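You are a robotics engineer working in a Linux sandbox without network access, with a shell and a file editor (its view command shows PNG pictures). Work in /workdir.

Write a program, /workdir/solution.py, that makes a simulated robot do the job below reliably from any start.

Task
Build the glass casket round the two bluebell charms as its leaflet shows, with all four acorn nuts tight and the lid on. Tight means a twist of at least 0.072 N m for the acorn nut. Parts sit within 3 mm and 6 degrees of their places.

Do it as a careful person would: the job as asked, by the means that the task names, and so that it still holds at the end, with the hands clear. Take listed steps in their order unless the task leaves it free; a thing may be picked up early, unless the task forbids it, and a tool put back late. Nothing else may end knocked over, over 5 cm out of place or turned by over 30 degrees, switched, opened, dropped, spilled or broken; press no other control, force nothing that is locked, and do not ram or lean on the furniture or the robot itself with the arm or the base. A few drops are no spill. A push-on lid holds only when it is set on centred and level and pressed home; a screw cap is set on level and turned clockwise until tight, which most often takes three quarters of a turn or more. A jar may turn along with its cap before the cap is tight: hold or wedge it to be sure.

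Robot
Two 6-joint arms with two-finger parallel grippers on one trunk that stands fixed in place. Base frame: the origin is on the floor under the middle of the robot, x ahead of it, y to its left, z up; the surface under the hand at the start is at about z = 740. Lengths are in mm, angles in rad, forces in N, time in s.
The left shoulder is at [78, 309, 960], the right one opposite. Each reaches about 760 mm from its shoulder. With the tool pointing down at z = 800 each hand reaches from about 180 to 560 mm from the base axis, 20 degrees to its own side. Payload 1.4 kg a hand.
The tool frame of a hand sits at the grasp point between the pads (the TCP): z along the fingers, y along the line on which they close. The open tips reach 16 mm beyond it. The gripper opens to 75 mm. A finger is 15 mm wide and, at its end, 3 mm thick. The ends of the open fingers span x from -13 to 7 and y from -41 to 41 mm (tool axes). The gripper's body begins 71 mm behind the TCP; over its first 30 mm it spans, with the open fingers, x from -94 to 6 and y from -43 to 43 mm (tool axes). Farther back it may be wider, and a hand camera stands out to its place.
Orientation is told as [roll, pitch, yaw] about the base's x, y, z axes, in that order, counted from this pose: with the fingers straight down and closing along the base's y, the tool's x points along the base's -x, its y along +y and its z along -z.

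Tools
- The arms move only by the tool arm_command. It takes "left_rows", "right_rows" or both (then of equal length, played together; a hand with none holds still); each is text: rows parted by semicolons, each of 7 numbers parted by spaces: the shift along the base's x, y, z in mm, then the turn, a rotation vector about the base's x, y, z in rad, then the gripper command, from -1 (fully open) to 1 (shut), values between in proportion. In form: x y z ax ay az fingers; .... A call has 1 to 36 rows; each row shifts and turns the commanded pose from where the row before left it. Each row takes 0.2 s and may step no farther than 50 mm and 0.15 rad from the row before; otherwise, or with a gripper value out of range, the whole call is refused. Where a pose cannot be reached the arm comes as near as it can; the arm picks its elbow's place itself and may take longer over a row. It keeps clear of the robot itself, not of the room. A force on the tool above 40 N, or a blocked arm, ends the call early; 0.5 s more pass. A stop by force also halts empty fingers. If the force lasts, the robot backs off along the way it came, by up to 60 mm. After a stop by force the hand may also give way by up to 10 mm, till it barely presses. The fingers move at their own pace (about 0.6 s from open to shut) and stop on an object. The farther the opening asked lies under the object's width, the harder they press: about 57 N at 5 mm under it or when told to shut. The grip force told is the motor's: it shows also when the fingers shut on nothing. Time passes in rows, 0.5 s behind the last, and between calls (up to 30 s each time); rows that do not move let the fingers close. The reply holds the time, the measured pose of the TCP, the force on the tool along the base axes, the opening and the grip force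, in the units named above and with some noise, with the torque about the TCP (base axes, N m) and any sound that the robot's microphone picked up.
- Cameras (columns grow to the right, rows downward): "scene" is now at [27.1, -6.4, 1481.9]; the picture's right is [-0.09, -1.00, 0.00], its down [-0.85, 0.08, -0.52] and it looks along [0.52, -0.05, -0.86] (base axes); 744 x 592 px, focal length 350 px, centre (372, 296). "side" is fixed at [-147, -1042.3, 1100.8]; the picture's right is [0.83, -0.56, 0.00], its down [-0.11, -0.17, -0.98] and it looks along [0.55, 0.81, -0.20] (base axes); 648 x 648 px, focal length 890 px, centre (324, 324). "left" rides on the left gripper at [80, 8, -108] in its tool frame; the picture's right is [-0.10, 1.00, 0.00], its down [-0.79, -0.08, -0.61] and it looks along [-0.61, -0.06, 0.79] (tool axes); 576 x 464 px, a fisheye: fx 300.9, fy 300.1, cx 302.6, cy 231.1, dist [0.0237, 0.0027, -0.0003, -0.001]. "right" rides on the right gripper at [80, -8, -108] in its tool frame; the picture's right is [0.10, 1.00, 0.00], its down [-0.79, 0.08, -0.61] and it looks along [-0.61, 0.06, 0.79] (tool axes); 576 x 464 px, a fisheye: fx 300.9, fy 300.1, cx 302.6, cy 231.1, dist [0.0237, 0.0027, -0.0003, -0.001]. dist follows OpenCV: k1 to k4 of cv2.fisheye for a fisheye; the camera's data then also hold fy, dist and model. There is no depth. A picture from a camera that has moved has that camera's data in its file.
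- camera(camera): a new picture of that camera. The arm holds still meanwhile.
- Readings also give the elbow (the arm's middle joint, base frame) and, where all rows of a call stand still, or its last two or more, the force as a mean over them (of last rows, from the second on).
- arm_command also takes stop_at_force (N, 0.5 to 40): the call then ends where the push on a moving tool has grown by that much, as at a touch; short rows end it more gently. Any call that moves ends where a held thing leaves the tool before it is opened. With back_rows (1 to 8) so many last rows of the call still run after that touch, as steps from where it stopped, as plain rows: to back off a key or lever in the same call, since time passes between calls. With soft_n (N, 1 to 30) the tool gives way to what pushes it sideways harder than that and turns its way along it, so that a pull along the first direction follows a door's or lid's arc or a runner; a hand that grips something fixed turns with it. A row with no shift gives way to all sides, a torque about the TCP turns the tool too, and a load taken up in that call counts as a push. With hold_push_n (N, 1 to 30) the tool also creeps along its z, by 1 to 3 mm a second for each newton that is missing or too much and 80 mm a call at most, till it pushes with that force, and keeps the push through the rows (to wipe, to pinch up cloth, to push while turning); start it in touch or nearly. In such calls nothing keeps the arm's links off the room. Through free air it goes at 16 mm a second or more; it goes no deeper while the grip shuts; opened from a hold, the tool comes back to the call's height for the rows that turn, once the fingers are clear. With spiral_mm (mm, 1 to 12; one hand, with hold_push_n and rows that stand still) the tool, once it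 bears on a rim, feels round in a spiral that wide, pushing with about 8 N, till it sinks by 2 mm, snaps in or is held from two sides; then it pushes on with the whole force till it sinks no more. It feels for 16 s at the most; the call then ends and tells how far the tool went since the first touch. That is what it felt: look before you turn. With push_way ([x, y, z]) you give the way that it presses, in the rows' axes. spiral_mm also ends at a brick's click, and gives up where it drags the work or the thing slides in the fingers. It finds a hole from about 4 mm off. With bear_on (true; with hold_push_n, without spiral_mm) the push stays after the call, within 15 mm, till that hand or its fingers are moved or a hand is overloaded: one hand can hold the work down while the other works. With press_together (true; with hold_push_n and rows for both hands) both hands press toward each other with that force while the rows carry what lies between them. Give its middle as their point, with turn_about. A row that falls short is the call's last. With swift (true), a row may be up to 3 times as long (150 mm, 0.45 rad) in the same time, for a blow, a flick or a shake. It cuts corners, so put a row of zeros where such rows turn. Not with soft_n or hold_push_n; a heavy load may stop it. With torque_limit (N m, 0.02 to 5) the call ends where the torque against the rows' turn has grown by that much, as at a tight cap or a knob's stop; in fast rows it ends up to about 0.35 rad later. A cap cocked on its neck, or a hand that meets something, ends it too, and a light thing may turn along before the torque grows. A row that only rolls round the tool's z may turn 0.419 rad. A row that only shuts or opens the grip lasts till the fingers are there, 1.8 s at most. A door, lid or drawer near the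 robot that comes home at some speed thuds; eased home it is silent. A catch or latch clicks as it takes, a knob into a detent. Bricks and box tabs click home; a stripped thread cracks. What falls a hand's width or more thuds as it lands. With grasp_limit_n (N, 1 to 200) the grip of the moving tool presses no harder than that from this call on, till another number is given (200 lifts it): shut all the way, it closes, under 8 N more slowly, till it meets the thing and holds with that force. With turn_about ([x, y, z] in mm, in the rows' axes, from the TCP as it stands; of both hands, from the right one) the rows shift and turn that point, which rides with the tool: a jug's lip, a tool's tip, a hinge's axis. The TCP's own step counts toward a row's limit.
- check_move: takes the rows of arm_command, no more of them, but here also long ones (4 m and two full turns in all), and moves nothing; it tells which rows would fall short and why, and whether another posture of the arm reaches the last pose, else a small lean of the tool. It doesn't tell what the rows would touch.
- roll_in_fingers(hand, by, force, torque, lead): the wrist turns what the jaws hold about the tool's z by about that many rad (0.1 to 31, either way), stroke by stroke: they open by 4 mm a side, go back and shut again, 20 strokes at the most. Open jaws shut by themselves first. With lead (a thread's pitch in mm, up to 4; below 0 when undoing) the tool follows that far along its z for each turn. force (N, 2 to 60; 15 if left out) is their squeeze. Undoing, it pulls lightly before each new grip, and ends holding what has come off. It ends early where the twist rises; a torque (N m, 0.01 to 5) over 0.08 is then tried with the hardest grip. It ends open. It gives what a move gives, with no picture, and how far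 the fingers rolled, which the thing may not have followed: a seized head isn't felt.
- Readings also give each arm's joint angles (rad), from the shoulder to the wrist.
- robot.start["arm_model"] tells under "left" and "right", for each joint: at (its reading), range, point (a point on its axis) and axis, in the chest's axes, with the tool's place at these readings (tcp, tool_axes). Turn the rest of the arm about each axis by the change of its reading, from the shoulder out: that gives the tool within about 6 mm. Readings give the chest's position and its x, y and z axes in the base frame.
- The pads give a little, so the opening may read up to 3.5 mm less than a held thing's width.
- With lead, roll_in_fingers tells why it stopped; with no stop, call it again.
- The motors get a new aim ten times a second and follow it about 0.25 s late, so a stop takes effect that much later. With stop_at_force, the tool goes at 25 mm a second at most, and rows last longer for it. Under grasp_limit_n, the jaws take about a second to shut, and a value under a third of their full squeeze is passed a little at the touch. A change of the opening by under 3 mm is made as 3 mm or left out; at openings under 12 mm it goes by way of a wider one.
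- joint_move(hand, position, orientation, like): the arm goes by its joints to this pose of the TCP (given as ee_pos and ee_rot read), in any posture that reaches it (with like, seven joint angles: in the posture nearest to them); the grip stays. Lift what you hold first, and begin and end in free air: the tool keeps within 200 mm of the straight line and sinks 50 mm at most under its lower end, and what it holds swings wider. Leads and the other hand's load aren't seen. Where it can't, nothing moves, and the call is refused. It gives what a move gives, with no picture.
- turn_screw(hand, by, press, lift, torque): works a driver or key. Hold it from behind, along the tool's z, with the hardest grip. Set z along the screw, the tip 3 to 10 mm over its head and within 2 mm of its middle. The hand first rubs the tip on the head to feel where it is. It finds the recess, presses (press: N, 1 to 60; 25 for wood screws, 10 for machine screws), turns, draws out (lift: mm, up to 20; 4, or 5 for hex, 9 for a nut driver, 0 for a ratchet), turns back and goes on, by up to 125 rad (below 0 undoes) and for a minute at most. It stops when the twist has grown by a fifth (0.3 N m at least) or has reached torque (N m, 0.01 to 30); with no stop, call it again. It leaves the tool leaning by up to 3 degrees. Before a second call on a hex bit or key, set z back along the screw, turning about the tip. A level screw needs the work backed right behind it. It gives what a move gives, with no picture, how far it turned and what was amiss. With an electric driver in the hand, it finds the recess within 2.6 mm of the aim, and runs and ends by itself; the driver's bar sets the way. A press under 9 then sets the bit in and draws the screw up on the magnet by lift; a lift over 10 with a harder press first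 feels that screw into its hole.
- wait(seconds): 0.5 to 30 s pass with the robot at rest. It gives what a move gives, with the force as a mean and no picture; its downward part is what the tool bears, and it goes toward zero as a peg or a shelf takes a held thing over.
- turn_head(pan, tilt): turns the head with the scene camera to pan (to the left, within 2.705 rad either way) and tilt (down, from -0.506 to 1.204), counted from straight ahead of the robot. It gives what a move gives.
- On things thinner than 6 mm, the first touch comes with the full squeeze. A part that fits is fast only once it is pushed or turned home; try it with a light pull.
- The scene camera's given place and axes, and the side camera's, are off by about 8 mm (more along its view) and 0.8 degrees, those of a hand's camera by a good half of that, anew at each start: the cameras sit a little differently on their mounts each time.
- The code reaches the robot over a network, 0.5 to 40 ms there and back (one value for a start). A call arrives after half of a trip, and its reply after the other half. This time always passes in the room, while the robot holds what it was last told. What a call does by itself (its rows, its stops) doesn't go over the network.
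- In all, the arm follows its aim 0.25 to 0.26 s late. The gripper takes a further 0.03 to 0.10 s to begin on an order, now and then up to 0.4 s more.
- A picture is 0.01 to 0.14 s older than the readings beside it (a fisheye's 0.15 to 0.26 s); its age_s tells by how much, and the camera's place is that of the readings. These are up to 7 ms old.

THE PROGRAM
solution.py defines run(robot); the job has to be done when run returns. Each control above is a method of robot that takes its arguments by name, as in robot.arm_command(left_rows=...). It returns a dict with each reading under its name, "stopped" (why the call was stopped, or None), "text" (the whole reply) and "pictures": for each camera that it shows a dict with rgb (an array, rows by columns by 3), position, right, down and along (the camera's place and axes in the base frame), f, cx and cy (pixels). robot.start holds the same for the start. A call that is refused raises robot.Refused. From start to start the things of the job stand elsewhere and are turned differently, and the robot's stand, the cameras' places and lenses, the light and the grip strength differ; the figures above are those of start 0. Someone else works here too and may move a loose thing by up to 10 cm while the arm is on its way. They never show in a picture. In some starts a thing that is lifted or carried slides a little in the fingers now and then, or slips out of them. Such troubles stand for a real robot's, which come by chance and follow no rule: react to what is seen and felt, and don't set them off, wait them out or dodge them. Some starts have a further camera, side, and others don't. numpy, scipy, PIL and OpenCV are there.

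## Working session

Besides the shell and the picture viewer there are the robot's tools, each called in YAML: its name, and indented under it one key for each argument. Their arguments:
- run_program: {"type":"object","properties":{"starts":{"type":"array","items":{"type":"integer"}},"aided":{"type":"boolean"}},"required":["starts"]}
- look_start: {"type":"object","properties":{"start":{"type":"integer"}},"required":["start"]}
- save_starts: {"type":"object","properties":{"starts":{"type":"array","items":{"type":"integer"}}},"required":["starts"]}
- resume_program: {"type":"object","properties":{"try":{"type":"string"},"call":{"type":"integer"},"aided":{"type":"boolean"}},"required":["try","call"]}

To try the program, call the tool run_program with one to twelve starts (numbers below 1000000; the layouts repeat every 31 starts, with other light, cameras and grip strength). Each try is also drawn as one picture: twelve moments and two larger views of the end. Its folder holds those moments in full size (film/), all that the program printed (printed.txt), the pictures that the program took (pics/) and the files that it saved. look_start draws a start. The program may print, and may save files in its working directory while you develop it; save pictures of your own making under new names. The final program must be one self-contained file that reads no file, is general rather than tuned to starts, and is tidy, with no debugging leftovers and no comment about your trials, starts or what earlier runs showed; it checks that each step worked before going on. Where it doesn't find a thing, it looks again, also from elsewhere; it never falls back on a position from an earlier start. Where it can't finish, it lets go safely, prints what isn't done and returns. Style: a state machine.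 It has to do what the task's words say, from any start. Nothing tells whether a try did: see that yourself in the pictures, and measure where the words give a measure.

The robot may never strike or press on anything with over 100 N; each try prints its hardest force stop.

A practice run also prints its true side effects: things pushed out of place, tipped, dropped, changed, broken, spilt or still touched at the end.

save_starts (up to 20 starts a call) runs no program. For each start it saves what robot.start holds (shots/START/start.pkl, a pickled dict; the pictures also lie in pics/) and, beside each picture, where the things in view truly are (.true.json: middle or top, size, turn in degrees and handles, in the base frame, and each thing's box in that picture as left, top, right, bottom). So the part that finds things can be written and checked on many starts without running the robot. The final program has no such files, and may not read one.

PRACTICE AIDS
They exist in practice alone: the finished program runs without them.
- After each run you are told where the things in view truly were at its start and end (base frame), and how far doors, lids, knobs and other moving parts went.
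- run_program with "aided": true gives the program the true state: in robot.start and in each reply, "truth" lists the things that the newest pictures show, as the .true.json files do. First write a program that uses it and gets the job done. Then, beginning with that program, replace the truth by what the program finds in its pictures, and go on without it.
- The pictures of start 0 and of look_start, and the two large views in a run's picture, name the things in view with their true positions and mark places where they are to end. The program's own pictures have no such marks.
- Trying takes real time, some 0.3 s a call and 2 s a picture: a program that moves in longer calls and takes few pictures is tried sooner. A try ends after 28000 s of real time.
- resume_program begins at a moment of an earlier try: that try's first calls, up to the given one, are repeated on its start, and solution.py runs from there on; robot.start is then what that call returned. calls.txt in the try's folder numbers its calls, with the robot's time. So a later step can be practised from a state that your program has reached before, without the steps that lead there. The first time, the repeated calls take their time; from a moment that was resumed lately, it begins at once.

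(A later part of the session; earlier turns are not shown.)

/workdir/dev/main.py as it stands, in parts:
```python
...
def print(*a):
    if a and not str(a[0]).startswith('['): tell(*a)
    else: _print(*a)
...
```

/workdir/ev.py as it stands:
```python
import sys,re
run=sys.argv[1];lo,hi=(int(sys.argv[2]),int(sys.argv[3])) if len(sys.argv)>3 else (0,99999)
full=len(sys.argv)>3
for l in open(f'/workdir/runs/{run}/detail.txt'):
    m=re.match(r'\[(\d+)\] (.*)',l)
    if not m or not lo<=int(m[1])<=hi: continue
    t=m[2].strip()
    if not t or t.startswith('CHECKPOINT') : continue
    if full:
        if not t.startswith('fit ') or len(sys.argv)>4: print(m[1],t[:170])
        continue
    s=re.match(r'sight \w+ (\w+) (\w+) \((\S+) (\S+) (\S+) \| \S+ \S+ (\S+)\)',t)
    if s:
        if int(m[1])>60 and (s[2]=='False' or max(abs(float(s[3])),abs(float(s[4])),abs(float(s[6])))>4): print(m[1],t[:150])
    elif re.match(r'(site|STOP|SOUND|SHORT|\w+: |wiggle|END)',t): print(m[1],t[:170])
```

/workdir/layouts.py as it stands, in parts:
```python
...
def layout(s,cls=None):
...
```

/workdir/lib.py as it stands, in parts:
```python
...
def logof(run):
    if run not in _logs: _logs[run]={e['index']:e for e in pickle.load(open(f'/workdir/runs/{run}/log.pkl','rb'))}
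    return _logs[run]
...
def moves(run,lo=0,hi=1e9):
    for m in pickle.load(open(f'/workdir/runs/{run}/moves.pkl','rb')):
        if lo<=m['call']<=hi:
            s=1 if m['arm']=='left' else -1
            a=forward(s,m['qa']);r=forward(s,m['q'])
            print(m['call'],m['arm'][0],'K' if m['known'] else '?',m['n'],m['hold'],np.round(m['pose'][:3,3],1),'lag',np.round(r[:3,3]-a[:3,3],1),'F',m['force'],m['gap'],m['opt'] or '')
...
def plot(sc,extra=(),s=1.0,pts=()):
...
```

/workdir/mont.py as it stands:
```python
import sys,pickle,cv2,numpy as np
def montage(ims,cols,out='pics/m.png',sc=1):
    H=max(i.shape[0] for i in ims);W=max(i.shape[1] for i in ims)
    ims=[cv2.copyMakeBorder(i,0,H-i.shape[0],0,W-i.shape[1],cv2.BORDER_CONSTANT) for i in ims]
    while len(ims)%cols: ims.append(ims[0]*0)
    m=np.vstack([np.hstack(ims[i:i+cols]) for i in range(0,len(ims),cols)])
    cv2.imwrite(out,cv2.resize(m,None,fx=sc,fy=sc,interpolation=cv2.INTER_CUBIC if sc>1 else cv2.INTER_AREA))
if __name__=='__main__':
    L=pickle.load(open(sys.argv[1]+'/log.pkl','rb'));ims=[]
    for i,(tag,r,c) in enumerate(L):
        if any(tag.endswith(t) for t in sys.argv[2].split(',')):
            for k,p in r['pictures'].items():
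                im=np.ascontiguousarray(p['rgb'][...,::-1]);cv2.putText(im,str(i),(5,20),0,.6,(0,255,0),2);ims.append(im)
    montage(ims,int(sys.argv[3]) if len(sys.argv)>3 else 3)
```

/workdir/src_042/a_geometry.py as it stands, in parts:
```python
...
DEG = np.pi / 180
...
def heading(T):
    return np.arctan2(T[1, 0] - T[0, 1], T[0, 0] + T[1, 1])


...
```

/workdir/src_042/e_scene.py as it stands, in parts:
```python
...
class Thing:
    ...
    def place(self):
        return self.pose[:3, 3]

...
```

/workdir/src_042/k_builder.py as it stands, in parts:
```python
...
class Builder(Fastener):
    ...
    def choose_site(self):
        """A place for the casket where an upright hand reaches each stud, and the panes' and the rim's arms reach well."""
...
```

```bash
cd /workdir && cat lib.py && ls runs/042_start113/ | head -60
```

```text
import glob,pickle,json,sys,os,time
for f in sorted(glob.glob('/workdir/src/*.py')): exec(compile(open(f).read(),f,'exec'))
np.set_printoptions(precision=2,suppress=True,linewidth=170)
from mont import montage
def show(T): return '(%.1f %.1f %.1f yaw %.1f slant %.1f)'%(*T[:3,3],heading(T)/DEG,slant(T)/DEG)
_logs={}
def logof(run):
    if run not in _logs: _logs[run]={e['index']:e for e in pickle.load(open(f'/workdir/runs/{run}/log.pkl','rb'))}
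    return _logs[run]
def getview(run,i):
    e=logof(run)[i]
    if 'rgb' not in e['lens']: return oldview(run,i)
    v=View({**e['lens'],'rgb':cv2.imdecode(e['lens']['rgb'],1)});v.pose=e['pose'];v.e=e;v.gap=e['gap'];v.tool=e['tool'];v.index=i
    v.things={}
    for k,T in e['things']: v.things.setdefault(k,[]).append(T)
    for s in gripper_solids(e['gap']): v.hide(apply(inv(e['mount']),s))
    return v
def dif(A,B):
    e=between(A,B);return '(%.2f %.2f %.2f | %.2f %.2f %.2f)'%(*e[:3],*e[3:]/DEG)
def bgr(v): return np.ascontiguousarray(v.rgb[...,::-1])
def sheet(run,idx,cols=3,sc=1):
    ims=[]
    for i in idx or logof(run):
        a=bgr(getview(run,i));cv2.putText(a,str(i),(5,22),0,.7,(0,0,255),2);ims.append(a)
    montage(ims,cols,sc=sc)
def picfile(run,i):
    calls=[l.split() for l in open(f'/workdir/runs/{run}/calls.txt')];cams=[int(c[0]) for c in calls if 'camera' in c]
    fs=sorted([f for f in glob.glob(f'/workdir/runs/{run}/pics/*.png') if int(os.path.basename(f).split('_')[0])>0],key=lambda f:int(os.path.basename(f).split('_')[0]))
    if len(fs)==len(cams): return fs[cams.index(i)]
    p=logof(run)[i]['lens']['position']
    return min(fs,key=lambda f:norm(np.array(json.load(open(f[:-4]+'.json')).get('position',(0,0,0)))-p))
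def oldview(run,i):
    e=logof(run)[i];f=picfile(run,i)
    v=View({**e['lens'],'rgb':np.ascontiguousarray(cv2.imread(f)[...,::-1])});v.pose=e['pose'];v.e=e
    if 'mount' in e:
        v.gap=e['gap']
        for s in gripper_solids(e['gap']): v.hide(apply(inv(e['mount']),s))
    return v
def zoom(v,box,s,gain=1.3):
    x0,y0,x1,y1=box
    a=cv2.warpAffine(np.ascontiguousarray(v.rgb[...,::-1]),np.array([[1/s,0,x0],[0,1/s,y0]]),(int((x1-x0)*s),int((y1-y0)*s)),flags=cv2.INTER_CUBIC|cv2.WARP_INVERSE_MAP)
    return (255*(a/255.)**(1/gain)).astype(np.uint8)
def dots(a,uv,box,s,col,r=1):
    for u in np.reshape(uv,(-1,2)): cv2.circle(a,tuple(np.round((u-box[:2])*s*8).astype(int)),int(8*r),col,-1,cv2.LINE_AA,3)
def draw(v,shape,T,s=None,box=None,gain=1.3,W=750):
    P,uv,t,n=edge_pixels(v,shape,T);off,st=nearest_edges(v,uv,t,n,2,1)
    box=np.array((*(uv.min(0)-10),*(uv.max(0)+10)) if box is None else box,float)
    s=s or W/max(box[2]-box[0],(box[3]-box[1])*1.3)
    a=zoom(v,box,s,gain);ok=(abs(off)<.7)&(st>0);dots(a,uv[ok],box,s,(0,255,0));dots(a,uv[~ok],box,s,(0,0,255));return a
def moves(run,lo=0,hi=1e9):
    for m in pickle.load(open(f'/workdir/runs/{run}/moves.pkl','rb')):
        if lo<=m['call']<=hi:
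            s=1 if m['arm']=='left' else -1
            a=forward(s,m['qa']);r=forward(s,m['q'])
            print(m['call'],m['arm'][0],'K' if m['known'] else '?',m['n'],m['hold'],np.round(m['pose'][:3,3],1),'lag',np.round(r[:3,3]-a[:3,3],1),'F',m['force'],m['gap'],m['opt'] or '')
def load(path):
    G=globals()
    class U(pickle.Unpickler):
        def persistent_load(s,i): return None if i in('!robot','!none') or type(i) is tuple else G[i]
    return U(open('/workdir/runs/'+path,'rb')).load()[1]
def plot(sc,extra=(),s=1.0,pts=()):
    a=np.full((int(800*s),int(1300*s),3),255,np.uint8)
    px=lambda P:np.round(np.c_[(550-P[:,1])*s,(900-P[:,0])*s]).astype(np.int32)
    if sc.outline is not None: cv2.polylines(a,[px(np.array(sc.outline))],True,(255,120,0),1)
    for side in(1,-1):
        for r in(460,525,680): cv2.circle(a,tuple(px(shoulder(side)[None])[0].tolist()),int(r*s),(220,220,220),1)
    for t in list(sc.things)+list(extra):
        for lo,hi in t.solids: cv2.polylines(a,[cv2.convexHull(px(apply(t.pose,box_corners(lo,hi))))],True,(0,0,255) if t in extra else (0,0,0) if t.kind in SOLIDS else (0,150,0),1)
    for p in pts: cv2.circle(a,tuple(px(np.array(p)[None])[0].tolist()),3,(255,0,255),-1)
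    return a
def world(v):
    sc=Scene();sc.things=[Thing(k,T) for k,T in v.e['things']];b=sc.one('base')
    for t in sc.things:
        s=inv(b.pose)@t.pose
        if t is not b and t.kind in('cushion','charm','long pane','short pane','rim','nut') and (abs(s[:2,3])<(62,42)).all() and 5<s[2,3]<63 and not(v.e['hold'] is not None and norm((v.tool@v.e['hold'])[:3,3]-t.place)<4 and v.gap<60): b.parts[t]=s
    return sc
def heldthing(v,sc): return min(sc.things,key=lambda t:norm((v.tool@v.e['hold'])[:3,3]-t.place))
def isheld(v,sc):
    if v.e['hold'] is None or v.gap>62: return None
    h=heldthing(v,sc);return h if norm((v.tool@v.e['hold'])[:3,3]-h.place)<.01 else None
def upgrade(w):
    old=w.__dict__.pop('seated',[])
    for t in w.scene.things:
        t.__dict__.setdefault('seated',t in old);t.__dict__.setdefault('failures',[])
    if not w.scene.all('guard'): w.scene.add('guard',np.eye(4))
    w.__dict__.setdefault('forgotten',[])
    return w
_load=load
def load(path):
    w,s=_load(path);return upgrade(w),s
def upgrade_arms(w):
    if len(w.left.errors)==25: return
    for a in w.arms:
        a.errors=np.r_[a.errors,np.zeros(6)];a.middle=np.array([400.,300*a.side,950]);_,points,axes=chain(a.side,inverse(a.side,hand_pose(a.middle,0))[0]);a.trim=np.cross(axes,points-a.middle).T
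    if w.sightings:
        old=np.array(w.anchors)[:,:3].copy()
        for _ in range(3): w._solve()
        T=rigid_match(old,np.array(w.anchors)[:,:3])
        for t in w.scene.things+[w.site]*bool(w.site):
            if t.kind not in('slab','guard'): t.pose=T@t.pose
        w.head_error=T@w.head_error;w.scene.outline=apply(T,np.c_[w.scene.outline,0*w.scene.outline[:,0]])[:,:2].astype(np.float32)
calls.txt
ck_0043_find_parts.pkl
ck_0079_place_base.pkl
ck_0101_place_base.pkl
ck_0124_fit_cushion.pkl
ck_0124_place_base.pkl
ck_0158_fit_charms.pkl
ck_0196_fit_charms.pkl
ck_0227_fit_charms.pkl
ck_0227_fit_panes.pkl
ck_0266_fit_panes.pkl
ck_0302_fit_panes.pkl
ck_0340_fit_panes.pkl
ck_0357_fit_panes.pkl
ck_0407_fit_panes.pkl
ck_0407_return_rack.pkl
ck_0424_gather_nuts.pkl
ck_0424_return_rack.pkl
ck_0479_gather_nuts.pkl
ck_0499_fit_rim.pkl
ck_0499_gather_nuts.pkl
ck_0576_fit_nuts.pkl
ck_0666_fit_nuts.pkl
ck_0834_fit_nuts.pkl
ck_0994_fit_nuts.pkl
ck_1128_fit_nuts.pkl
ck_1198_tighten_nuts.pkl
ck_1340_recover.pkl
ck_1345_fit_nuts.pkl
ck_1345_tighten_nuts.pkl
ck_1349_recover.pkl
ck_1353_fit_nuts.pkl
ck_1353_tighten_nuts.pkl
ck_1359_recover.pkl
ck_1364_fit_nuts.pkl
ck_1364_tighten_nuts.pkl
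ck_1369_recover.pkl
ck_1372_fit_nuts.pkl
ck_1372_tighten_nuts.pkl
ck_1377_recover.pkl
ck_1382_fit_nuts.pkl
ck_1382_tighten_nuts.pkl
ck_1387_recover.pkl
ck_1390_fit_nuts.pkl
ck_1390_tighten_nuts.pkl
ck_1396_recover.pkl
ck_1401_fit_nuts.pkl
ck_1401_tighten_nuts.pkl
ck_1406_recover.pkl
ck_1408_fit_nuts.pkl
ck_1408_tighten_nuts.pkl
ck_1414_recover.pkl
detail.txt
film
film.png
log.pkl
moves.pkl
pics
printed.txt
solution.py
```

```bash
cd /workdir && export OMP_NUM_THREADS=1 && python3 ev.py 042_start105 1370 1410 && python3 -c "
from lib import *
moves('042_start105',1383,1408)
print([i for i in logof('042_start105') if 1370<i<1430])
"
```

```text
1371 stroke 0.07 11.7 [-0.6 -0.4  4.6]
1376 sight left base True (0.02 -0.71 -0.34 | 0.00 0.00 -0.86) None 49
1382 stroke 0.04 12.0 [-2.  -0.8  7. ]
1387 sight left base True (0.45 0.37 0.34 | 0.00 0.00 -0.13) None 50
1391 stroke 0.0 11.7 [-0.9 -0.9  5. ]
1396 sight left base False (0.00 0.00 0.00 | 0.00 0.00 0.00) None None
1396 rough base 0.62 (-10.00 32.00 0.00 | 0.00 0.00 -19.22)
1396 sight left base True (-14.27 20.44 0.23 | 0.00 0.00 -23.17) None 51
1400 stroke 0.07 11.7 [-2.1 -1.2  6.5]
1405 sight left base False (0.00 0.00 0.00 | 0.00 0.00 0.00) None None
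1405 rough base 0.69 (-1.00 16.50 0.00 | 0.00 0.00 -12.29)
1405 sight left base True (-3.99 9.83 -0.38 | 0.00 0.00 -11.23) None 52
1383 l K 1 3 [412.  153.2 818. ] lag [ 5.5  2.9 -1.1] F [-1.3  1.1  0.4] 25.8 
1384 l K 1 0 [414.  153.2 835.3] lag [ 7.4  2.8 -9.8] F [-0.7 -1.6 -3.2] 25.8 
1386 l K 37 2 [414.6 151.3 839.8] lag [ 7.2 -0.8 -5.2] F [0.1 0.9 0.8] 25.8 
1388 l K 2 1 [408.7 153.7 827.3] lag [ 7.8 -0.4 -2.5] F [-0.1  0.3 -0.1] 25.8 
1389 l K 1 1 [408.4 154.6 822.4] lag [ 7.4  0.5 -2.5] F [-1.1  0.3  0.1] 25.8 
1390 l K 0 2 [407.8 154.6 820.6] lag [ 6.8  0.4 -4.3] F [-0.3 -0.1  0. ] 12.6 {'grasp_limit_n': 11}
1391 l K 33 2 [413.8 152.6 817.7] lag [6.  0.2 2.2] F [-0.9 -0.9  5. ] 11.7 
1392 l K 1 3 [416.5 150.1 818. ] lag [ 8.9 -1.9 -1.1] F [ 0.2 -0.7  1.4] 25.5 
1393 l K 1 0 [413.9 151.7 835.1] lag [  6.7   1.  -10.4] F [-1.7  0.1 -1.1] 25.5 
1395 l K 37 2 [415.9 154.4 840.3] lag [ 8.1  2.2 -5.2] F [ 0.   0.6 -0.8] 25.5 
1397 l K 2 1 [415.8 154.4 828. ] lag [10.1  1.1 -1.5] F [0.5 0.2 1.2] 25.5 
1398 l K 1 1 [412.7 155.7 821.3] lag [ 9.   1.6 -2.7] F [-0.8  0.5  0.4] 25.5 
1399 l K 0 2 [413.  155.5 820.4] lag [ 9.4  1.6 -3.6] F [ 0.  -0.1  0.7] 12.3 {'grasp_limit_n': 11}
1400 l K 33 2 [415.3 152.8 817.4] lag [ 2.2 -1.   1.8] F [-2.1 -1.2  6.5] 11.7 
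1401 l K 1 3 [418.7 153.6 818.2] lag [ 6.4  1.5 -1.4] F [0.5 0.1 0.3] 25.5 
1402 l K 1 0 [418.9 153.2 834.3] lag [  6.4   0.9 -11.4] F [ 0.3  0.7 -0.7] 25.5 
1404 l K 37 2 [422.9 154.5 841.1] lag [ 9.6  0.3 -4.6] F [ 0.2  0.2 -0.3] 25.5 
1406 l K 2 1 [417.3 155.7 826. ] lag [10.7  2.3 -2.4] F [0.4 0.4 1. ] 25.5 
1407 l K 1 1 [415.1 153.1 820.2] lag [10.1  2.6 -4.1] F [0.5 0.  2.9] 25.5 
1408 l K 1 1 [414.  152.7 820.2] lag [ 8.8  2.2 -5.8] F [0.  0.4 0. ] 25.5 
[1376, 1387, 1396, 1405, 1416, 1426]
```

```bash
cd /workdir && export OMP_NUM_THREADS=1 && python3 ev.py 042_start120 205 310
```

```text
207 hold charm 0.36 71 (0.10 -0.07 -0.08 | 0.04 0.65 0.09) 0.36 71 (0.00 -0.00 -0.00 | 0.00 0.00 0.00)
207 sight left base True (0.15 0.22 0.03 | 0.00 0.00 0.06) 7 7
207 miss [ 0.32 -0.29  0.29] [-0.05  0.   -0.05]
211 sight left base True (0.03 -0.33 -0.25 | 0.00 0.00 -0.01) None 8
213 sight left base True (-0.07 -0.98 -0.30 | 0.00 0.00 -0.18) 8 8
213 inspect charm 0.53 184 (-0.38 -0.32 -0.20 | -0.13 0.65 -0.26)
213 STATE fit_charms 411 401.8
213 take rim right tilt 55 cost 6.33 (588.0 -99.0 756.9 yaw 95.1 slant 0.0) -> (738.3 -278.2 745.1 yaw 73.8 slant 6.0)
216 sight right rim True (-0.31 -0.18 -0.02 | 0.00 0.00 0.09) 3 3
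225 STOP arm_command stopped in row 5 (right hand): the held thing left the tool; the commanded pose is now the measured one
226 fit_charms: the rim slipped out of the fingers
226 STATE recover 457 437.2
230 review lid 0.92 0.92 (-0.50 -5.50 0.00 | 0.00 0.00 -0.69)
230 review base 0.94 0.94 (0.00 0.50 0.00 | 0.00 0.00 0.33)
230 review rack 0.7 0.69 (0.00 0.00 0.00 | 0.00 0.00 -0.03)
230 review rim 0.35 0.82 (-5.00 -27.50 0.00 | 0.00 0.00 9.28)
232 sight right rim True (2.98 2.14 -0.56 | 0.00 0.00 0.42) None 9
232 STATE fit_charms 468 451.0
234 study r charm 0.52 (736.6 -301.9 743.9 yaw 142.5 slant 20.7) [ 736. -303.]
237 study r charm 0.53 (736.3 -302.4 740.0 yaw 143.5 slant 0.0) [ 736. -303.]
237 take rim right tilt 47 cost 15.28 (595.4 -120.0 739.4 yaw 105.1 slant 0.0) -> (739.3 -278.3 745.1 yaw 73.8 slant 6.0)
239 sight right rim False (0.00 0.00 0.00 | 0.00 0.00 0.00) 9 9
239 fit_charms: the rim is not where it was
239 STATE recover 508 481.6
242 review lid 0.92 0.92 (-0.50 -5.50 0.00 | 0.00 0.00 -0.69)
242 review base 0.94 0.94 (0.50 0.50 0.00 | 0.00 0.00 -0.33)
242 review rack 0.7 0.7 (0.00 0.00 0.00 | 0.00 0.00 -0.03)
242 review rim 0.82 0.82 (-2.50 -2.00 0.00 | 0.00 0.00 -0.74)
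244 sight right rim True (0.27 -0.15 -0.51 | 0.00 0.00 -0.01) 9 9
244 STATE fit_charms 519 494.9
246 study r charm 0.52 (736.8 -301.7 744.1 yaw 142.3 slant 20.7) [ 736. -303.]
249 study r charm 0.5 (736.5 -302.3 740.0 yaw 143.7 slant 0.0) [ 736. -303.]
249 take rim right tilt 47 cost 14.93 (595.6 -120.1 738.9 yaw 105.1 slant 0.0) -> (736.8 -273.3 745.1 yaw 73.8 slant 6.0)
251 sight right rim True (30.24 8.12 1.89 | 0.00 0.00 0.15) 9 10
253 sight right rim False (0.00 0.00 0.00 | 0.00 0.00 0.00) 10 10
253 fit_charms: the rim is not where it was
253 STATE recover 556 526.1
256 review lid 0.92 0.92 (-0.50 -5.50 0.00 | 0.00 0.00 -0.69)
256 review base 0.94 0.94 (0.00 0.50 0.00 | 0.00 0.00 0.03)
256 review rack 0.7 0.7 (-0.50 0.00 0.00 | 0.00 0.00 0.03)
256 review rim 0.24 0.83 (-34.00 -10.00 0.00 | 0.00 0.00 -0.74)
258 sight right rim True (3.34 2.16 -1.27 | 0.00 0.00 0.56) None 11
258 STATE fit_charms 566 539.5
260 study r charm 0.56 (737.2 -302.4 740.2 yaw 143.3 slant 0.0) [ 735. -303.]
263 study r charm 0.52 (736.3 -302.7 740.0 yaw 143.3 slant 0.0) [ 737. -302.]
263 take rim right tilt 47 cost 14.52 (595.2 -119.9 739.6 yaw 105.1 slant 0.0) -> (736.7 -273.7 745.1 yaw 73.8 slant 6.0)
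265 sight right rim True (30.42 7.92 1.09 | 0.00 0.00 0.16) 11 12
267 sight right rim False (0.00 0.00 0.00 | 0.00 0.00 0.00) 12 12
267 fit_charms: the rim is not where it was
267 STATE recover 600 569.6
270 review lid 0.92 0.92 (-0.50 -5.50 0.00 | 0.00 0.00 -0.69)
270 review base 0.94 0.94 (0.00 0.50 0.00 | 0.00 0.00 0.03)
270 review rack 0.69 0.69 (-0.50 0.00 0.00 | 0.00 0.00 0.03)
270 review rim 0.24 0.82 (-33.50 -10.00 0.00 | 0.00 0.00 -0.74)
272 sight right rim True (2.66 1.37 -0.20 | 0.00 0.00 0.54) None 13
272 STATE fit_charms 609 583.1
274 study r charm 0.56 (736.5 -302.5 740.2 yaw 143.3 slant 0.0) [ 735. -303.]
277 study r charm 0.52 (736.0 -302.5 740.0 yaw 143.4 slant 0.0) [ 736. -302.]
277 take rim right tilt 47 cost 15.06 (594.8 -120.6 740.4 yaw 105.0 slant 0.0) -> (736.3 -273.4 745.1 yaw 73.8 slant 6.0)
279 sight right rim True (28.93 8.14 0.01 | 0.00 0.00 0.12) 13 14
281 sight right rim False (0.00 0.00 0.00 | 0.00 0.00 0.00) 14 14
281 fit_charms: the rim is not where it was
281 STATE recover 645 614.1
284 review lid 0.92 0.92 (-0.50 -5.50 0.00 | 0.00 0.00 -0.69)
284 review base 0.94 0.94 (0.50 1.00 0.00 | 0.00 0.00 0.69)
284 review rack 0.7 0.7 (-0.50 0.00 0.00 | 0.00 0.00 0.03)
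284 review rim 0.24 0.82 (-31.50 -9.50 0.00 | 0.00 0.00 -0.74)
286 sight right rim False (0.00 0.00 0.00 | 0.00 0.00 0.00) None None
286 rough rim 0.73 (2.50 7.00 0.00 | 0.00 0.00 0.74)
286 sight right rim False (0.00 0.00 0.00 | 0.00 0.00 0.00) None None
286 fallen rim 0.51 (585.5 -123.0 757.2 yaw -74.9 slant 0.3)
286 STATE fit_charms 659 627.6
288 study r charm 0.6 (736.3 -302.4 740.2 yaw 143.6 slant 0.0) [ 735. -303.]
291 study r charm 0.51 (735.7 -301.9 740.0 yaw 143.4 slant 0.0) [ 736. -302.]
291 take rim right tilt 55 cost 6.4 (585.5 -123.0 757.2 yaw -74.9 slant 0.3) -> (729.0 -278.6 747.4 yaw -82.2 slant 9.0)
293 sight right rim True (0.15 -0.77 -0.65 | 0.01 0.27 0.08) None 15
301 STOP arm_command stopped in row 8 (right hand): the held thing left the tool; the commanded pose is now the measured one
302 fit_charms: the rim slipped out of the fingers
302 STATE recover 711 671.5
306 review lid 0.92 0.92 (-0.50 -5.50 0.00 | 0.00 0.00 -0.69)
306 review base 0.94 0.94 (0.00 0.50 0.00 | 0.00 0.00 0.03)
306 review rack 0.7 0.7 (0.00 0.00 0.00 | 0.00 0.00 -0.03)
306 review rim 0.14 0.26 (-31.00 15.00 0.00 | 0.00 0.00 -15.68)
308 sight right rim False (0.00 0.00 0.00 | 0.00 0.00 0.00) None None
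308 rough rim 0.69 (-34.50 23.00 0.00 | 0.00 0.00 -16.39)
308 sight right rim False (0.00 0.00 0.00 | 0.00 0.00 0.00) None None
308 fallen rim 0.56 (548.3 -103.5 751.3 yaw 86.1 slant 13.1)
308 STATE fit_charms 725 685.9
310 study r charm 0.61 (736.5 -302.4 740.3 yaw 143.6 slant 0.0) [ 734. -303.]
```

```bash
cd /workdir && export OMP_NUM_THREADS=1 && python3 ev.py 042_start113 1198 1360 | grep -v felt | head -60 && python3 -c "
from lib import *
moves('042_start113',1325,1346)
" && sed -n 1,181p src/a_geometry.py | sed -n 95,181p
```

```text
1198 STATE tighten_nuts 2513 2247.3
1198 steady l [57. 37.] (-57.5, -8) 12
1201 sight right base True (-0.67 0.23 0.24 | 0.00 0.00 -0.00) 50 50
1210 helper -0.45 (1.79 3.42 -0.45 | 1.32 -0.35 0.59) [1.5 2.5 0.7]
1219 drag [-0.02  0.01  0.03  0.04  0.07  0.04 -0.01  0.    0.02]
1221 sight left base True (0.79 -0.10 0.38 | 0.00 0.00 0.09) None 51
1237 sight left base True (0.01 0.24 -0.06 | 0.00 0.00 0.02) None 52
1253 sight left base True (-4.04 -1.20 -0.59 | 0.00 0.00 -3.30) None 53
1270 sight left base True (-0.06 0.71 0.16 | 0.00 0.00 0.51) None 54
1287 sight left base True (-0.39 -0.06 -0.08 | 0.00 0.00 0.10) None 55
1303 sight left base True (-0.18 0.07 0.05 | 0.00 0.00 0.51) None 56
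1320 sight left base True (-0.20 -0.31 -0.08 | 0.00 0.00 0.20) None 57
1334 steady l [-57. -37.] (0, 37.5) 29
1338 SHORT (-143.21 251.39 -54.08 | -7.85 -11.68 35.66) time: 2439.5
1340 SHORT (-143.18 251.23 -54.18 | -7.98 -11.69 35.61) time: 2440.9
1340 tighten_nuts: the right hand does not get to its place
1340 STATE recover 2855 2440.9
1345 STATE fit_nuts 2858 2447.0
1345 STATE tighten_nuts 2859 2447.0
1345 steady l [-57. -37.] (25, 37.5) 30
1348 SHORT (24.08 -0.68 36.84 | -1.14 -4.04 -2.23) time: 2459.1
1349 SHORT (21.98 -1.66 30.68 | -0.75 -3.91 0.50) time: 2460.4
1349 tighten_nuts: the left hand does not get to its place
1349 STATE recover 2876 2460.4
1353 STATE fit_nuts 2890 2467.9
1353 STATE tighten_nuts 2890 2467.9
1353 steady l [-57. -37.] (0, 37.5) 44
1357 SHORT (-141.19 251.25 -50.50 | -8.03 -11.86 35.48) time: 2481.2
1359 SHORT (-140.88 250.97 -50.80 | -8.03 -11.86 35.48) time: 2482.7
1359 tighten_nuts: the right hand does not get to its place
1359 STATE recover 2900 2482.7
1325 l K 0 2 [372.1 197.7 820.6] lag [-3.9 -2.7 -2.5] F [ 1.4 -0.7  0.7] 11.3 {'grasp_limit_n': 40}
1326 l K 1 2 [372.  197.2 820.1] lag [-0.1 -0.9  3.4] F [2.5 1.3 2.9] 11.3 
1327 l K 1 2 [371.8 197.2 820. ] lag [-0.3 -0.8  3.4] F [1.2 0.9 3.1] 11.3 
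1328 l K 1 2 [371.6 196.9 819.9] lag [-0.6 -1.1  3.3] F [-0.6  1.   1.5] 11.3 
1329 l K 1 2 [371.6 196.7 820. ] lag [-0.7 -1.1  3.4] F [-0.9  0.5  1.7] 11.3 
1330 l K 1 2 [371.8 196.2 820.1] lag [-0.4 -1.5  3.6] F [-0.2  1.1  1. ] 11.3 
1331 l K 1 2 [372.  195.9 820. ] lag [-0.3 -1.6  3.3] F [-0.6  0.7  1.9] 11.3 
1332 l K 1 3 [369.8 196.3 819.8] lag [-2.6 -1.3  0.2] F [-1.   1.6  0.2] 26.4 
1333 l K 1 0 [367.9 195.7 841.7] lag [-4.6 -1.9 -3.9] F [ 0.4  0.8 -2. ] 26.4 
1334 r K 9 1 [412.5  68.2 857.1] lag [-2.7 -0.9 -3.2] F [-0.8 -1.  -1. ] 0.0 
1335 r K 28 2 [ 202.9 -499.5  999.4] lag [ 2.4  0.2 -0.7] F [ 0.5 -0.1 -0.5] 0.0 
1336 l K 15 2 [435.9  79.4 847.9] lag [-2.7 -0.6  2.3] F [-1.1  0.6  1.4] 26.4 
1338 r K 35 2 [ 499.4 -109.9  908.4] lag [ 145.8 -252.7   49.3] F [-0.9 -1.5  0. ] 0.0 
1340 r K 13 2 [ 499.4 -109.8  908.5] lag [ 145.9 -252.8   49.4] F [-0.7  0.3 -0.8] 0.0 
1341 l K 0 2 [435.8  79.7 847.8] lag [-2.5  0.2  2.2] F [-1.2  0.8  1. ] 26.4 
1342 l K 8 1 [436.4  79.4 848.8] lag [ -2.1  -0.3 -44. ] F [-1.2  0.6  0.4] 26.4 
1343 l K 7 1 [436.4  79.4 848.8] lag [ -1.6  -0.6 -83.1] F [-0.9  0.5 -0.3] 26.4 
1344 l K 7 1 [436.4  79.4 848.8] lag [  -1.1   -1.  -122.1] F [-1.8  1.   0.3] 26.4 
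1345 r ? 8 1 [ 499.2 -109.5  953.9] lag [-0.3  0.4  0.4] F [-0.3 -0.6 -0.6] 0.0 
    return np.arctan2(T[1, 0] - T[0, 1], T[0, 0] + T[1, 1])


def slant(T):
    return np.arccos(np.clip(T[2, 2], -1, 1))


def wrap(a, period=2 * np.pi):
    return (a + period / 2) % period - period / 2


def unit(v):
    return np.asarray(v, float) / (norm(v) + 1e-12)


def levelled(T):
    return flat(*T[:3, 3], heading(T))


def rigid_match(before, after):
    """The shift and turn on the table that best brings points to their new places."""
    a, b = ((points - points.mean(0)) @ (1, 1j, 0) for points in (before, after))
    turn = np.angle((b * a.conj()).sum())
    return flat(*(after.mean(0) - rz(turn) @ before.mean(0))[:2], 0, turn)


def hand_pose(p, yaw, tilt=0.0, lean=0.0):
    """Tool pose; tilt swings the fingers away from the camera, lean to the side."""
    return pose(rz(yaw) @ ry(-tilt) @ rx(lean) @ DOWN, p)


# ---------------------------------------------------------------- arm kinematics

JOINT_LOW = np.array([-2.583, -1.535, 0.035, -1.535, 0.035, -2.059])
JOINT_HIGH = np.array([3.019, 2.059, 3.054, 1.535, 3.106, 2.059])
UPPER_ARM, FOREARM, WRIST = 264.0, np.array([245.0, 0, 60]), 74.0
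WRIST_TO_TCP = np.array([-44.0, 0, -166.3])
LINK_MASS = np.array([0, 1.3, 1.0, 0.45, 0.35, 0.6])


def shoulder(side):
    return np.array([60.0, 300.0 * side, 960.0])


def chain(side, q):
    """The tool pose, and a point on and the direction of each joint's axis."""
    points, axes = np.zeros((6, 3)), np.zeros((6, 3))
    R, points[0], axes[0] = rz(-side * q[0]), shoulder(side), -side * UP
    points[1], axes[1:4] = points[0] + 20 * R[:, 0], R[:, 1]
    R = R @ ry(q[1])
    points[2] = points[1] + UPPER_ARM * R[:, 2]
    R = R @ ry(q[2] - np.pi / 2)
    points[3] = points[2] + R @ FOREARM
    R = R @ ry(q[3] - np.pi / 2)
    points[4:], axes[4] = points[3] - WRIST * R[:, 2], side * R[:, 0]
    R = R @ rx(side * (q[4] - np.pi / 2)) @ rz(side * q[5])
    axes[5] = side * R[:, 2]
    return pose(R @ DOWN, points[5] + R @ WRIST_TO_TCP), points, axes


def forward(side, q):
    return chain(side, q)[0]


def inverse(side, T):
    """Joint angles for a tool pose, and the reach that the arm has to spare there."""
    w = apply(T, WRIST_TO_TCP) - shoulder(side)
    azimuth = np.arctan2(w[1], w[0])
    M = rz(-azimuth) @ T[:3, :3] @ DOWN
    pitch, roll = np.arctan2(M[0, 2], M[2, 2]), np.arcsin(np.clip(-M[1, 2], -1, 1))
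    N = (ry(pitch) @ rx(roll)).T @ M
    x, z = np.hypot(w[0], w[1]) - 20 + WRIST * np.sin(pitch), w[2] + WRIST * np.cos(pitch)
    a, b, d = UPPER_ARM, norm(FOREARM), np.hypot(x, z)
    bend = np.arccos(np.clip((d * d - a * a - b * b) / (2 * a * b), -1, 1))
    lift = np.arctan2(x, z) - np.arctan2(b * np.sin(bend), a + b * np.cos(bend))
    elbow = bend + np.arctan2(FOREARM[2], FOREARM[0])
    return np.array([-side * azimuth, lift, elbow, pitch - lift - elbow + np.pi,
                     side * roll + np.pi / 2, side * np.arctan2(N[1, 0], N[0, 0])]), a + b - d


def gravity_torques(side, q):
    T, points, axes = chain(side, q)
    centres = (points + np.vstack([points[1:], apply(T, (-35, 0, -90))])) / 2
    centres[5] = apply(T, (-35, 0, -90))
    mass = np.cumsum(LINK_MASS[::-1])[::-1, None]
    moment = np.cumsum((centres * LINK_MASS[:, None])[::-1], 0)[::-1] - mass * points
    return 9.8e-3 * (moment[:, 0] * axes[:, 1] - moment[:, 1] * axes[:, 0])
```

```bash
cd /workdir && export OMP_NUM_THREADS=1 && cat dry.py | head -70; grep -n "BULK_POINTS\|def hand_points\|def placed\|def gripper_solids" -A6 src/c_shapes.py | head -80; grep -h "^\[[0-9]*\] site" runs/042_*/detail.txt runs/036_*/detail.txt
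```

```text
from layouts import *
import lib,builtins
OUT=[]
def note(*a): OUT.append(' '.join(str(x) for x in a))
class Dry(Builder):
    def study(s,t,kinds=()): t.studied=True
    def take_hold(s,t,p):
        a=p.arm;a.held,a.hold,a.plan,a.origin=t,inv(p.grip.pose),p,t.pose
        note('%s:%s t%d c%d'%(t.kind.replace(' pane','P'),a.name[0],p.grip.tilt/DEG,p.cost));return a
    def fetch(s,t,p):
        a=s.take_hold(t,p);c=s.carrier(t)
        if c: del c.parts[t]
        return a
    def set_down(s,a,T):
        t=a.held;a.held=None
        if t.kind=='nut' and slant(T)<.5: T=flat(*T[:2,3],TABLE,0);note('up')
        t.put(T);t.studied=False;note('>(%d %d)'%tuple(T[:2,3]))
    def look_again(s,a,t): pass
    def line_up(s,*a): pass
    def insert(s,*a): pass
    def leave(s,a,seat,*x):
        t=a.held;a.held=None;s.base.parts[t]=seat;s.base.put(s.base.pose);t.seated=True;note('|')
    def start_nut(s,a,stud):
        t=a.held;a.held=None;s.base.parts[t]=flat(*stud,NUT_SEAT,0);s.base.put(s.base.pose);note('n%d|'%len(s.stroke_range(a,stud)))
    def run_down(s,*a): pass
    def tighten(s,n,stud): n.tried=[];s.plan_tightening(n,stud)
    def fit_lid(s):
        l=s.scene.one('lid');s.fetch(l,s.plan_for(l,LID_SEATS));return None
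    def slide_rack(s,p):
        if p is None: raise Trouble('no rack plan')
        r=s.scene.one('rack');s.rack_home=r.pose if s.rack_home is None else s.rack_home;note('RACK c%d'%p.cost,np.round(between(r.pose,p.target)[[0,1,5]]*(1,1,57)));r.put(p.target)
    def rake(s,t):
        p,r=s.plan_rake(t)
        if p is None: raise Trouble('no rake')
        note('RAKE',t.kind,'c%d'%p.cost);m=shift(*(r[1]-t.middle))@t.pose
        if t.kind=='charm': m=flat(*m[:2,3],TABLE,heading(m))
        t.put(m)
def say(*a):
    if a[0]=='site': note('site',a[1][:22],round(a[2]))
    if a[0]=='   steady': note('S'+a[1],a[-1])
lib.say=say
def dry(n,stop=None):
    OUT.clear();t0=time.time();st='place_base'
    if type(n) is str:
        w,st=load(n);w.__class__=Dry;w.robot=None
    else:
        w=layout(n,Dry)
        for k,c in SMALL.items():
            while len(w.scene.all(k))<c:
                t=w.scene.add(k,lying((0,0),0,740) if k=='nut' else np.eye(4));sp=[p[:2,3] for p,_ in w.spots(t,60,[w.right]) if p[1,3]<-150][0];t.put(shift(*sp)@(t.pose if k=='nut' else shift(z=740)))
    k=0
    try:
        while st and st!=stop and k<70: st=getattr(w,st)();k+=1
        if k>=70: note('LOOP',st)
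    except Trouble as e: note('TROUBLE',st,e)
    return w,'%s [%ds] '%(n,time.time()-t0)+' '.join(OUT)
if __name__=='__main__':
    from multiprocessing import Pool
    def f(n): return dry(int(n) if n.isdigit() else n,os.environ.get('STOP'))[1]
    for r in Pool(2).imap(f,sys.argv[1:]): print(r,flush=True)
147:def gripper_solids(gap):
148-    """Convex pieces that cover the gripper as its own camera sees it."""
149-    tip = np.vstack([FINGER_INNER[:3], FINGER_OUTER[:2], (6.8, 0.5, -11.6), (-28, 1, -11.6)])
150-    root = np.vstack([FINGER_OUTER[1:], tip[-2:], FINGER_INNER[3], (6.8, 3, -72), (-94, 3, -66), (6.8, 26, -72)])
151-    fingers = [(piece + (0, gap / 2, 0)) * (1, s, 1) for s in (1, -1) for piece in (tip, root)]
152-    return fingers + [box_corners((-60, -43, -110), (8, 43, -63))]
153-
--
173:BULK_POINTS = np.vstack([BODY_POINTS, FINGER_POINTS[FINGER_POINTS[:, 2] < -30]])
174-
175-
176-WRIST_POINTS = np.array(list(itertools.product((60, 100), (-30, 30), (-30, 45))) + list(itertools.product((-40, 40), (-40, 40), (45, 110))))
177-
178-
179:def placed(side, T, points):
180-    """Points of the hand at pose T, and those of the wrist's motors behind it."""
181-    wrist = apply(T, WRIST_TO_TCP)
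182-    across = unit(np.cross(UP, wrist - shoulder(side)))
183-    outward = unit(np.cross(T[:3, 2], across))
184-    return np.vstack([apply(T, points), wrist + WRIST_POINTS @ (outward, across, np.cross(outward, across))])
185-
--
187:def hand_points(gap):
188-    finger = FINGER_POINTS + (0, gap / 2, 0)
189-    return np.vstack([finger, finger * (1, -1, 1), BODY_POINTS])
[73] site (370.0 110.0 740.0 yaw 90.0 slant 0.0) 5.44
[74] site (370.0 90.0 740.0 yaw 90.0 slant 0.0) 10.15
[71] site (370.0 20.0 740.0 yaw 90.0 slant 0.0) 6.96
[71] site (370.0 10.0 740.0 yaw 90.0 slant 0.0) 10.02
[75] site (370.0 10.0 740.0 yaw 90.0 slant 0.0) 6.02
[81] site (330.0 -10.0 740.0 yaw 90.0 slant 0.0) 4.08
[79] site (410.0 140.0 740.0 yaw 90.0 slant 0.0) 36.85
[73] site (340.0 -50.0 740.0 yaw 45.0 slant 0.0) 22.01
[75] site (370.0 10.0 740.0 yaw 90.0 slant 0.0) 11.37
[73] site (370.0 10.0 740.0 yaw 90.0 slant 0.0) 10.09
[73] site (370.0 10.0 740.0 yaw 90.0 slant 0.0) 7.64
[84] site (370.0 100.0 740.0 yaw 90.0 slant 0.0) 14.1
[70] site (370.0 10.0 740.0 yaw 90.0 slant 0.0) 6.32
[73] site (340.0 90.0 740.0 yaw 0.0 slant 0.0) 10.24
[72] site (370.0 10.0 740.0 yaw 90.0 slant 0.0) 10.02
[72] site (400.0 20.0 740.0 yaw 90.0 slant 0.0) 33.25
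[80] site (330.0 -60.0 740.0 yaw 45.0 slant 0.0) 18.91
[75] site (360.0 0.0 740.0 yaw 90.0 slant 0.0) 6.07
[74] site (360.0 10.0 740.0 yaw 90.0 slant 0.0) 4.45
[74] site (370.0 10.0 740.0 yaw 90.0 slant 0.0) 6.02
[72] site (370.0 100.0 740.0 yaw 90.0 slant 0.0) 16.44
[72] site (370.0 30.0 740.0 yaw 90.0 slant 0.0) 13.26
[78] site (420.0 130.0 740.0 yaw 90.0 slant 0.0) 49.16
[70] site (360.0 40.0 740.0 yaw 90.0 slant 0.0) 8.25
```

```bash
cd /workdir && export OMP_NUM_THREADS=1 && cat layouts.py && cat > t.py <<'E'
from layouts import *
import lib
lib.say=lambda *a:None
def f(n):
    w=layout(n,Builder);s=w.choose_site()
    a=plot(w.scene,[s],0.6)[110:400,40:640].copy();cv2.putText(a,'%d: %d %d %d'%(n,*s.place[:2],heading(s.pose)/DEG),(5,20),0,.6,(0,0,255),2);return a,n,s.place
from multiprocessing import Pool
R=Pool(2).map(f,range(31))
for a,n,p in R: print(n,p[:2],end='; ')
sel=[a for a,n,p in R if abs(p[1])>45]
montage(sel,3)
E
time python3 t.py
```

```text
from sv import *
import builtins
def say(*a): pass
import lib; lib.say=say
def truth_layout(s):
    seen={}
    for f in sorted(glob.glob(f'/workdir/shots/{s}/pics/*.true.json')):
        for t in json.load(open(f))['things']: seen[(t['name'],tuple(t['centre']))]=t
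    return list(seen.values())
def make(s):
    t=truth_layout(s);sc=true_things(t)
    st=pickle.load(open(f'/workdir/shots/{s}/start.pkl','rb'));v=View(st['pictures']['scene'])
    f=lay_out(v)
    both=[k for k in('base','cushion','lid','rim') if f.all(k) and sc.all(k) and norm(f.one(k).place-sc.one(k).place)<40]
    ch=rigid_match(np.array([f.one(k).place for k in both]),np.array([sc.one(k).place for k in both])) if len(both)>1 else np.eye(4)
    out=[(x.kind,x.pose) for x in sc.things]+[(x.kind,ch@x.pose) for x in f.all('leaflet','wall','bead board')]+[('slab',np.eye(4))]
    return out,apply(ch,np.c_[f.outline,0*f.outline[:,0]])[:,:2].astype(np.float32),len(both)
class FakeRobot:
    def __init__(s): s.start=pickle.load(open('/workdir/shots/0/start.pkl','rb'))
_L={}
def layout(s,cls=None):
    if not _L: _L.update(pickle.load(open('/workdir/layouts.pkl','rb')))
    w=(cls or Worker)(FakeRobot());things,w.scene.outline,_=_L[s]
    for k,T in things:
        if k=='charm': T=T@shift(-9)*1.0
        if k=='nut' and slant(T)>.5:
            m=apply(T,(0,0,7));T=lying(m,np.arctan2(T[1,2],T[0,2]),740+8*(m[2]>751))
        w.scene.add(k,T.copy())
    w.scene.add('guard',np.eye(4))
    R=w.scene.one('rack');R.parts={p:inv(R.pose)@p.pose for p in w.scene.all('long pane','short pane')}
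    return w
if __name__=='__main__':
    from multiprocessing import Pool
    r=dict(enumerate(Pool(8).map(make,range(31))));pickle.dump(r,open('/workdir/layouts.pkl','wb'))
    for s,(th,o,n) in r.items():
        ks=[k for k,_ in th];print(s,n,'L',ks.count('leaflet'),'B',ks.count('bead board'),'n',ks.count('nut'),'c',ks.count('charm'),'p',sum('pane' in k for k in ks),end=' | ')
0 [370.  10.]; 1 [370. 100.]; 2 [340.  80.]; 3 [370.  10.]; 4 [410.   0.]; 5 [340. -70.]; 6 [370. -10.]; 7 [370.  10.]; 8 [370.  10.]; 9 [370. 100.]; 10 [370. 110.]; 11 [370.  20.]; 12 [380. 100.]; 13 [410. 110.]; 14 [380.  50.]; 15 [370.  20.]; 16 [370.  10.]; 17 [370.  10.]; 18 [330.  20.]; 19 [330. -10.]; 20 [410. 140.]; 21 [330. -20.]; 22 [340. -50.]; 23 [350. 100.]; 24 [370.  80.]; 25 [370.  10.]; 26 [370.  10.]; 27 [370.  10.]; 28 [370.  10.]; 29 [350. 110.]; 30 [390. 160.]; 
real	0m15.998s
user	0m27.930s
sys	0m0.189s
```

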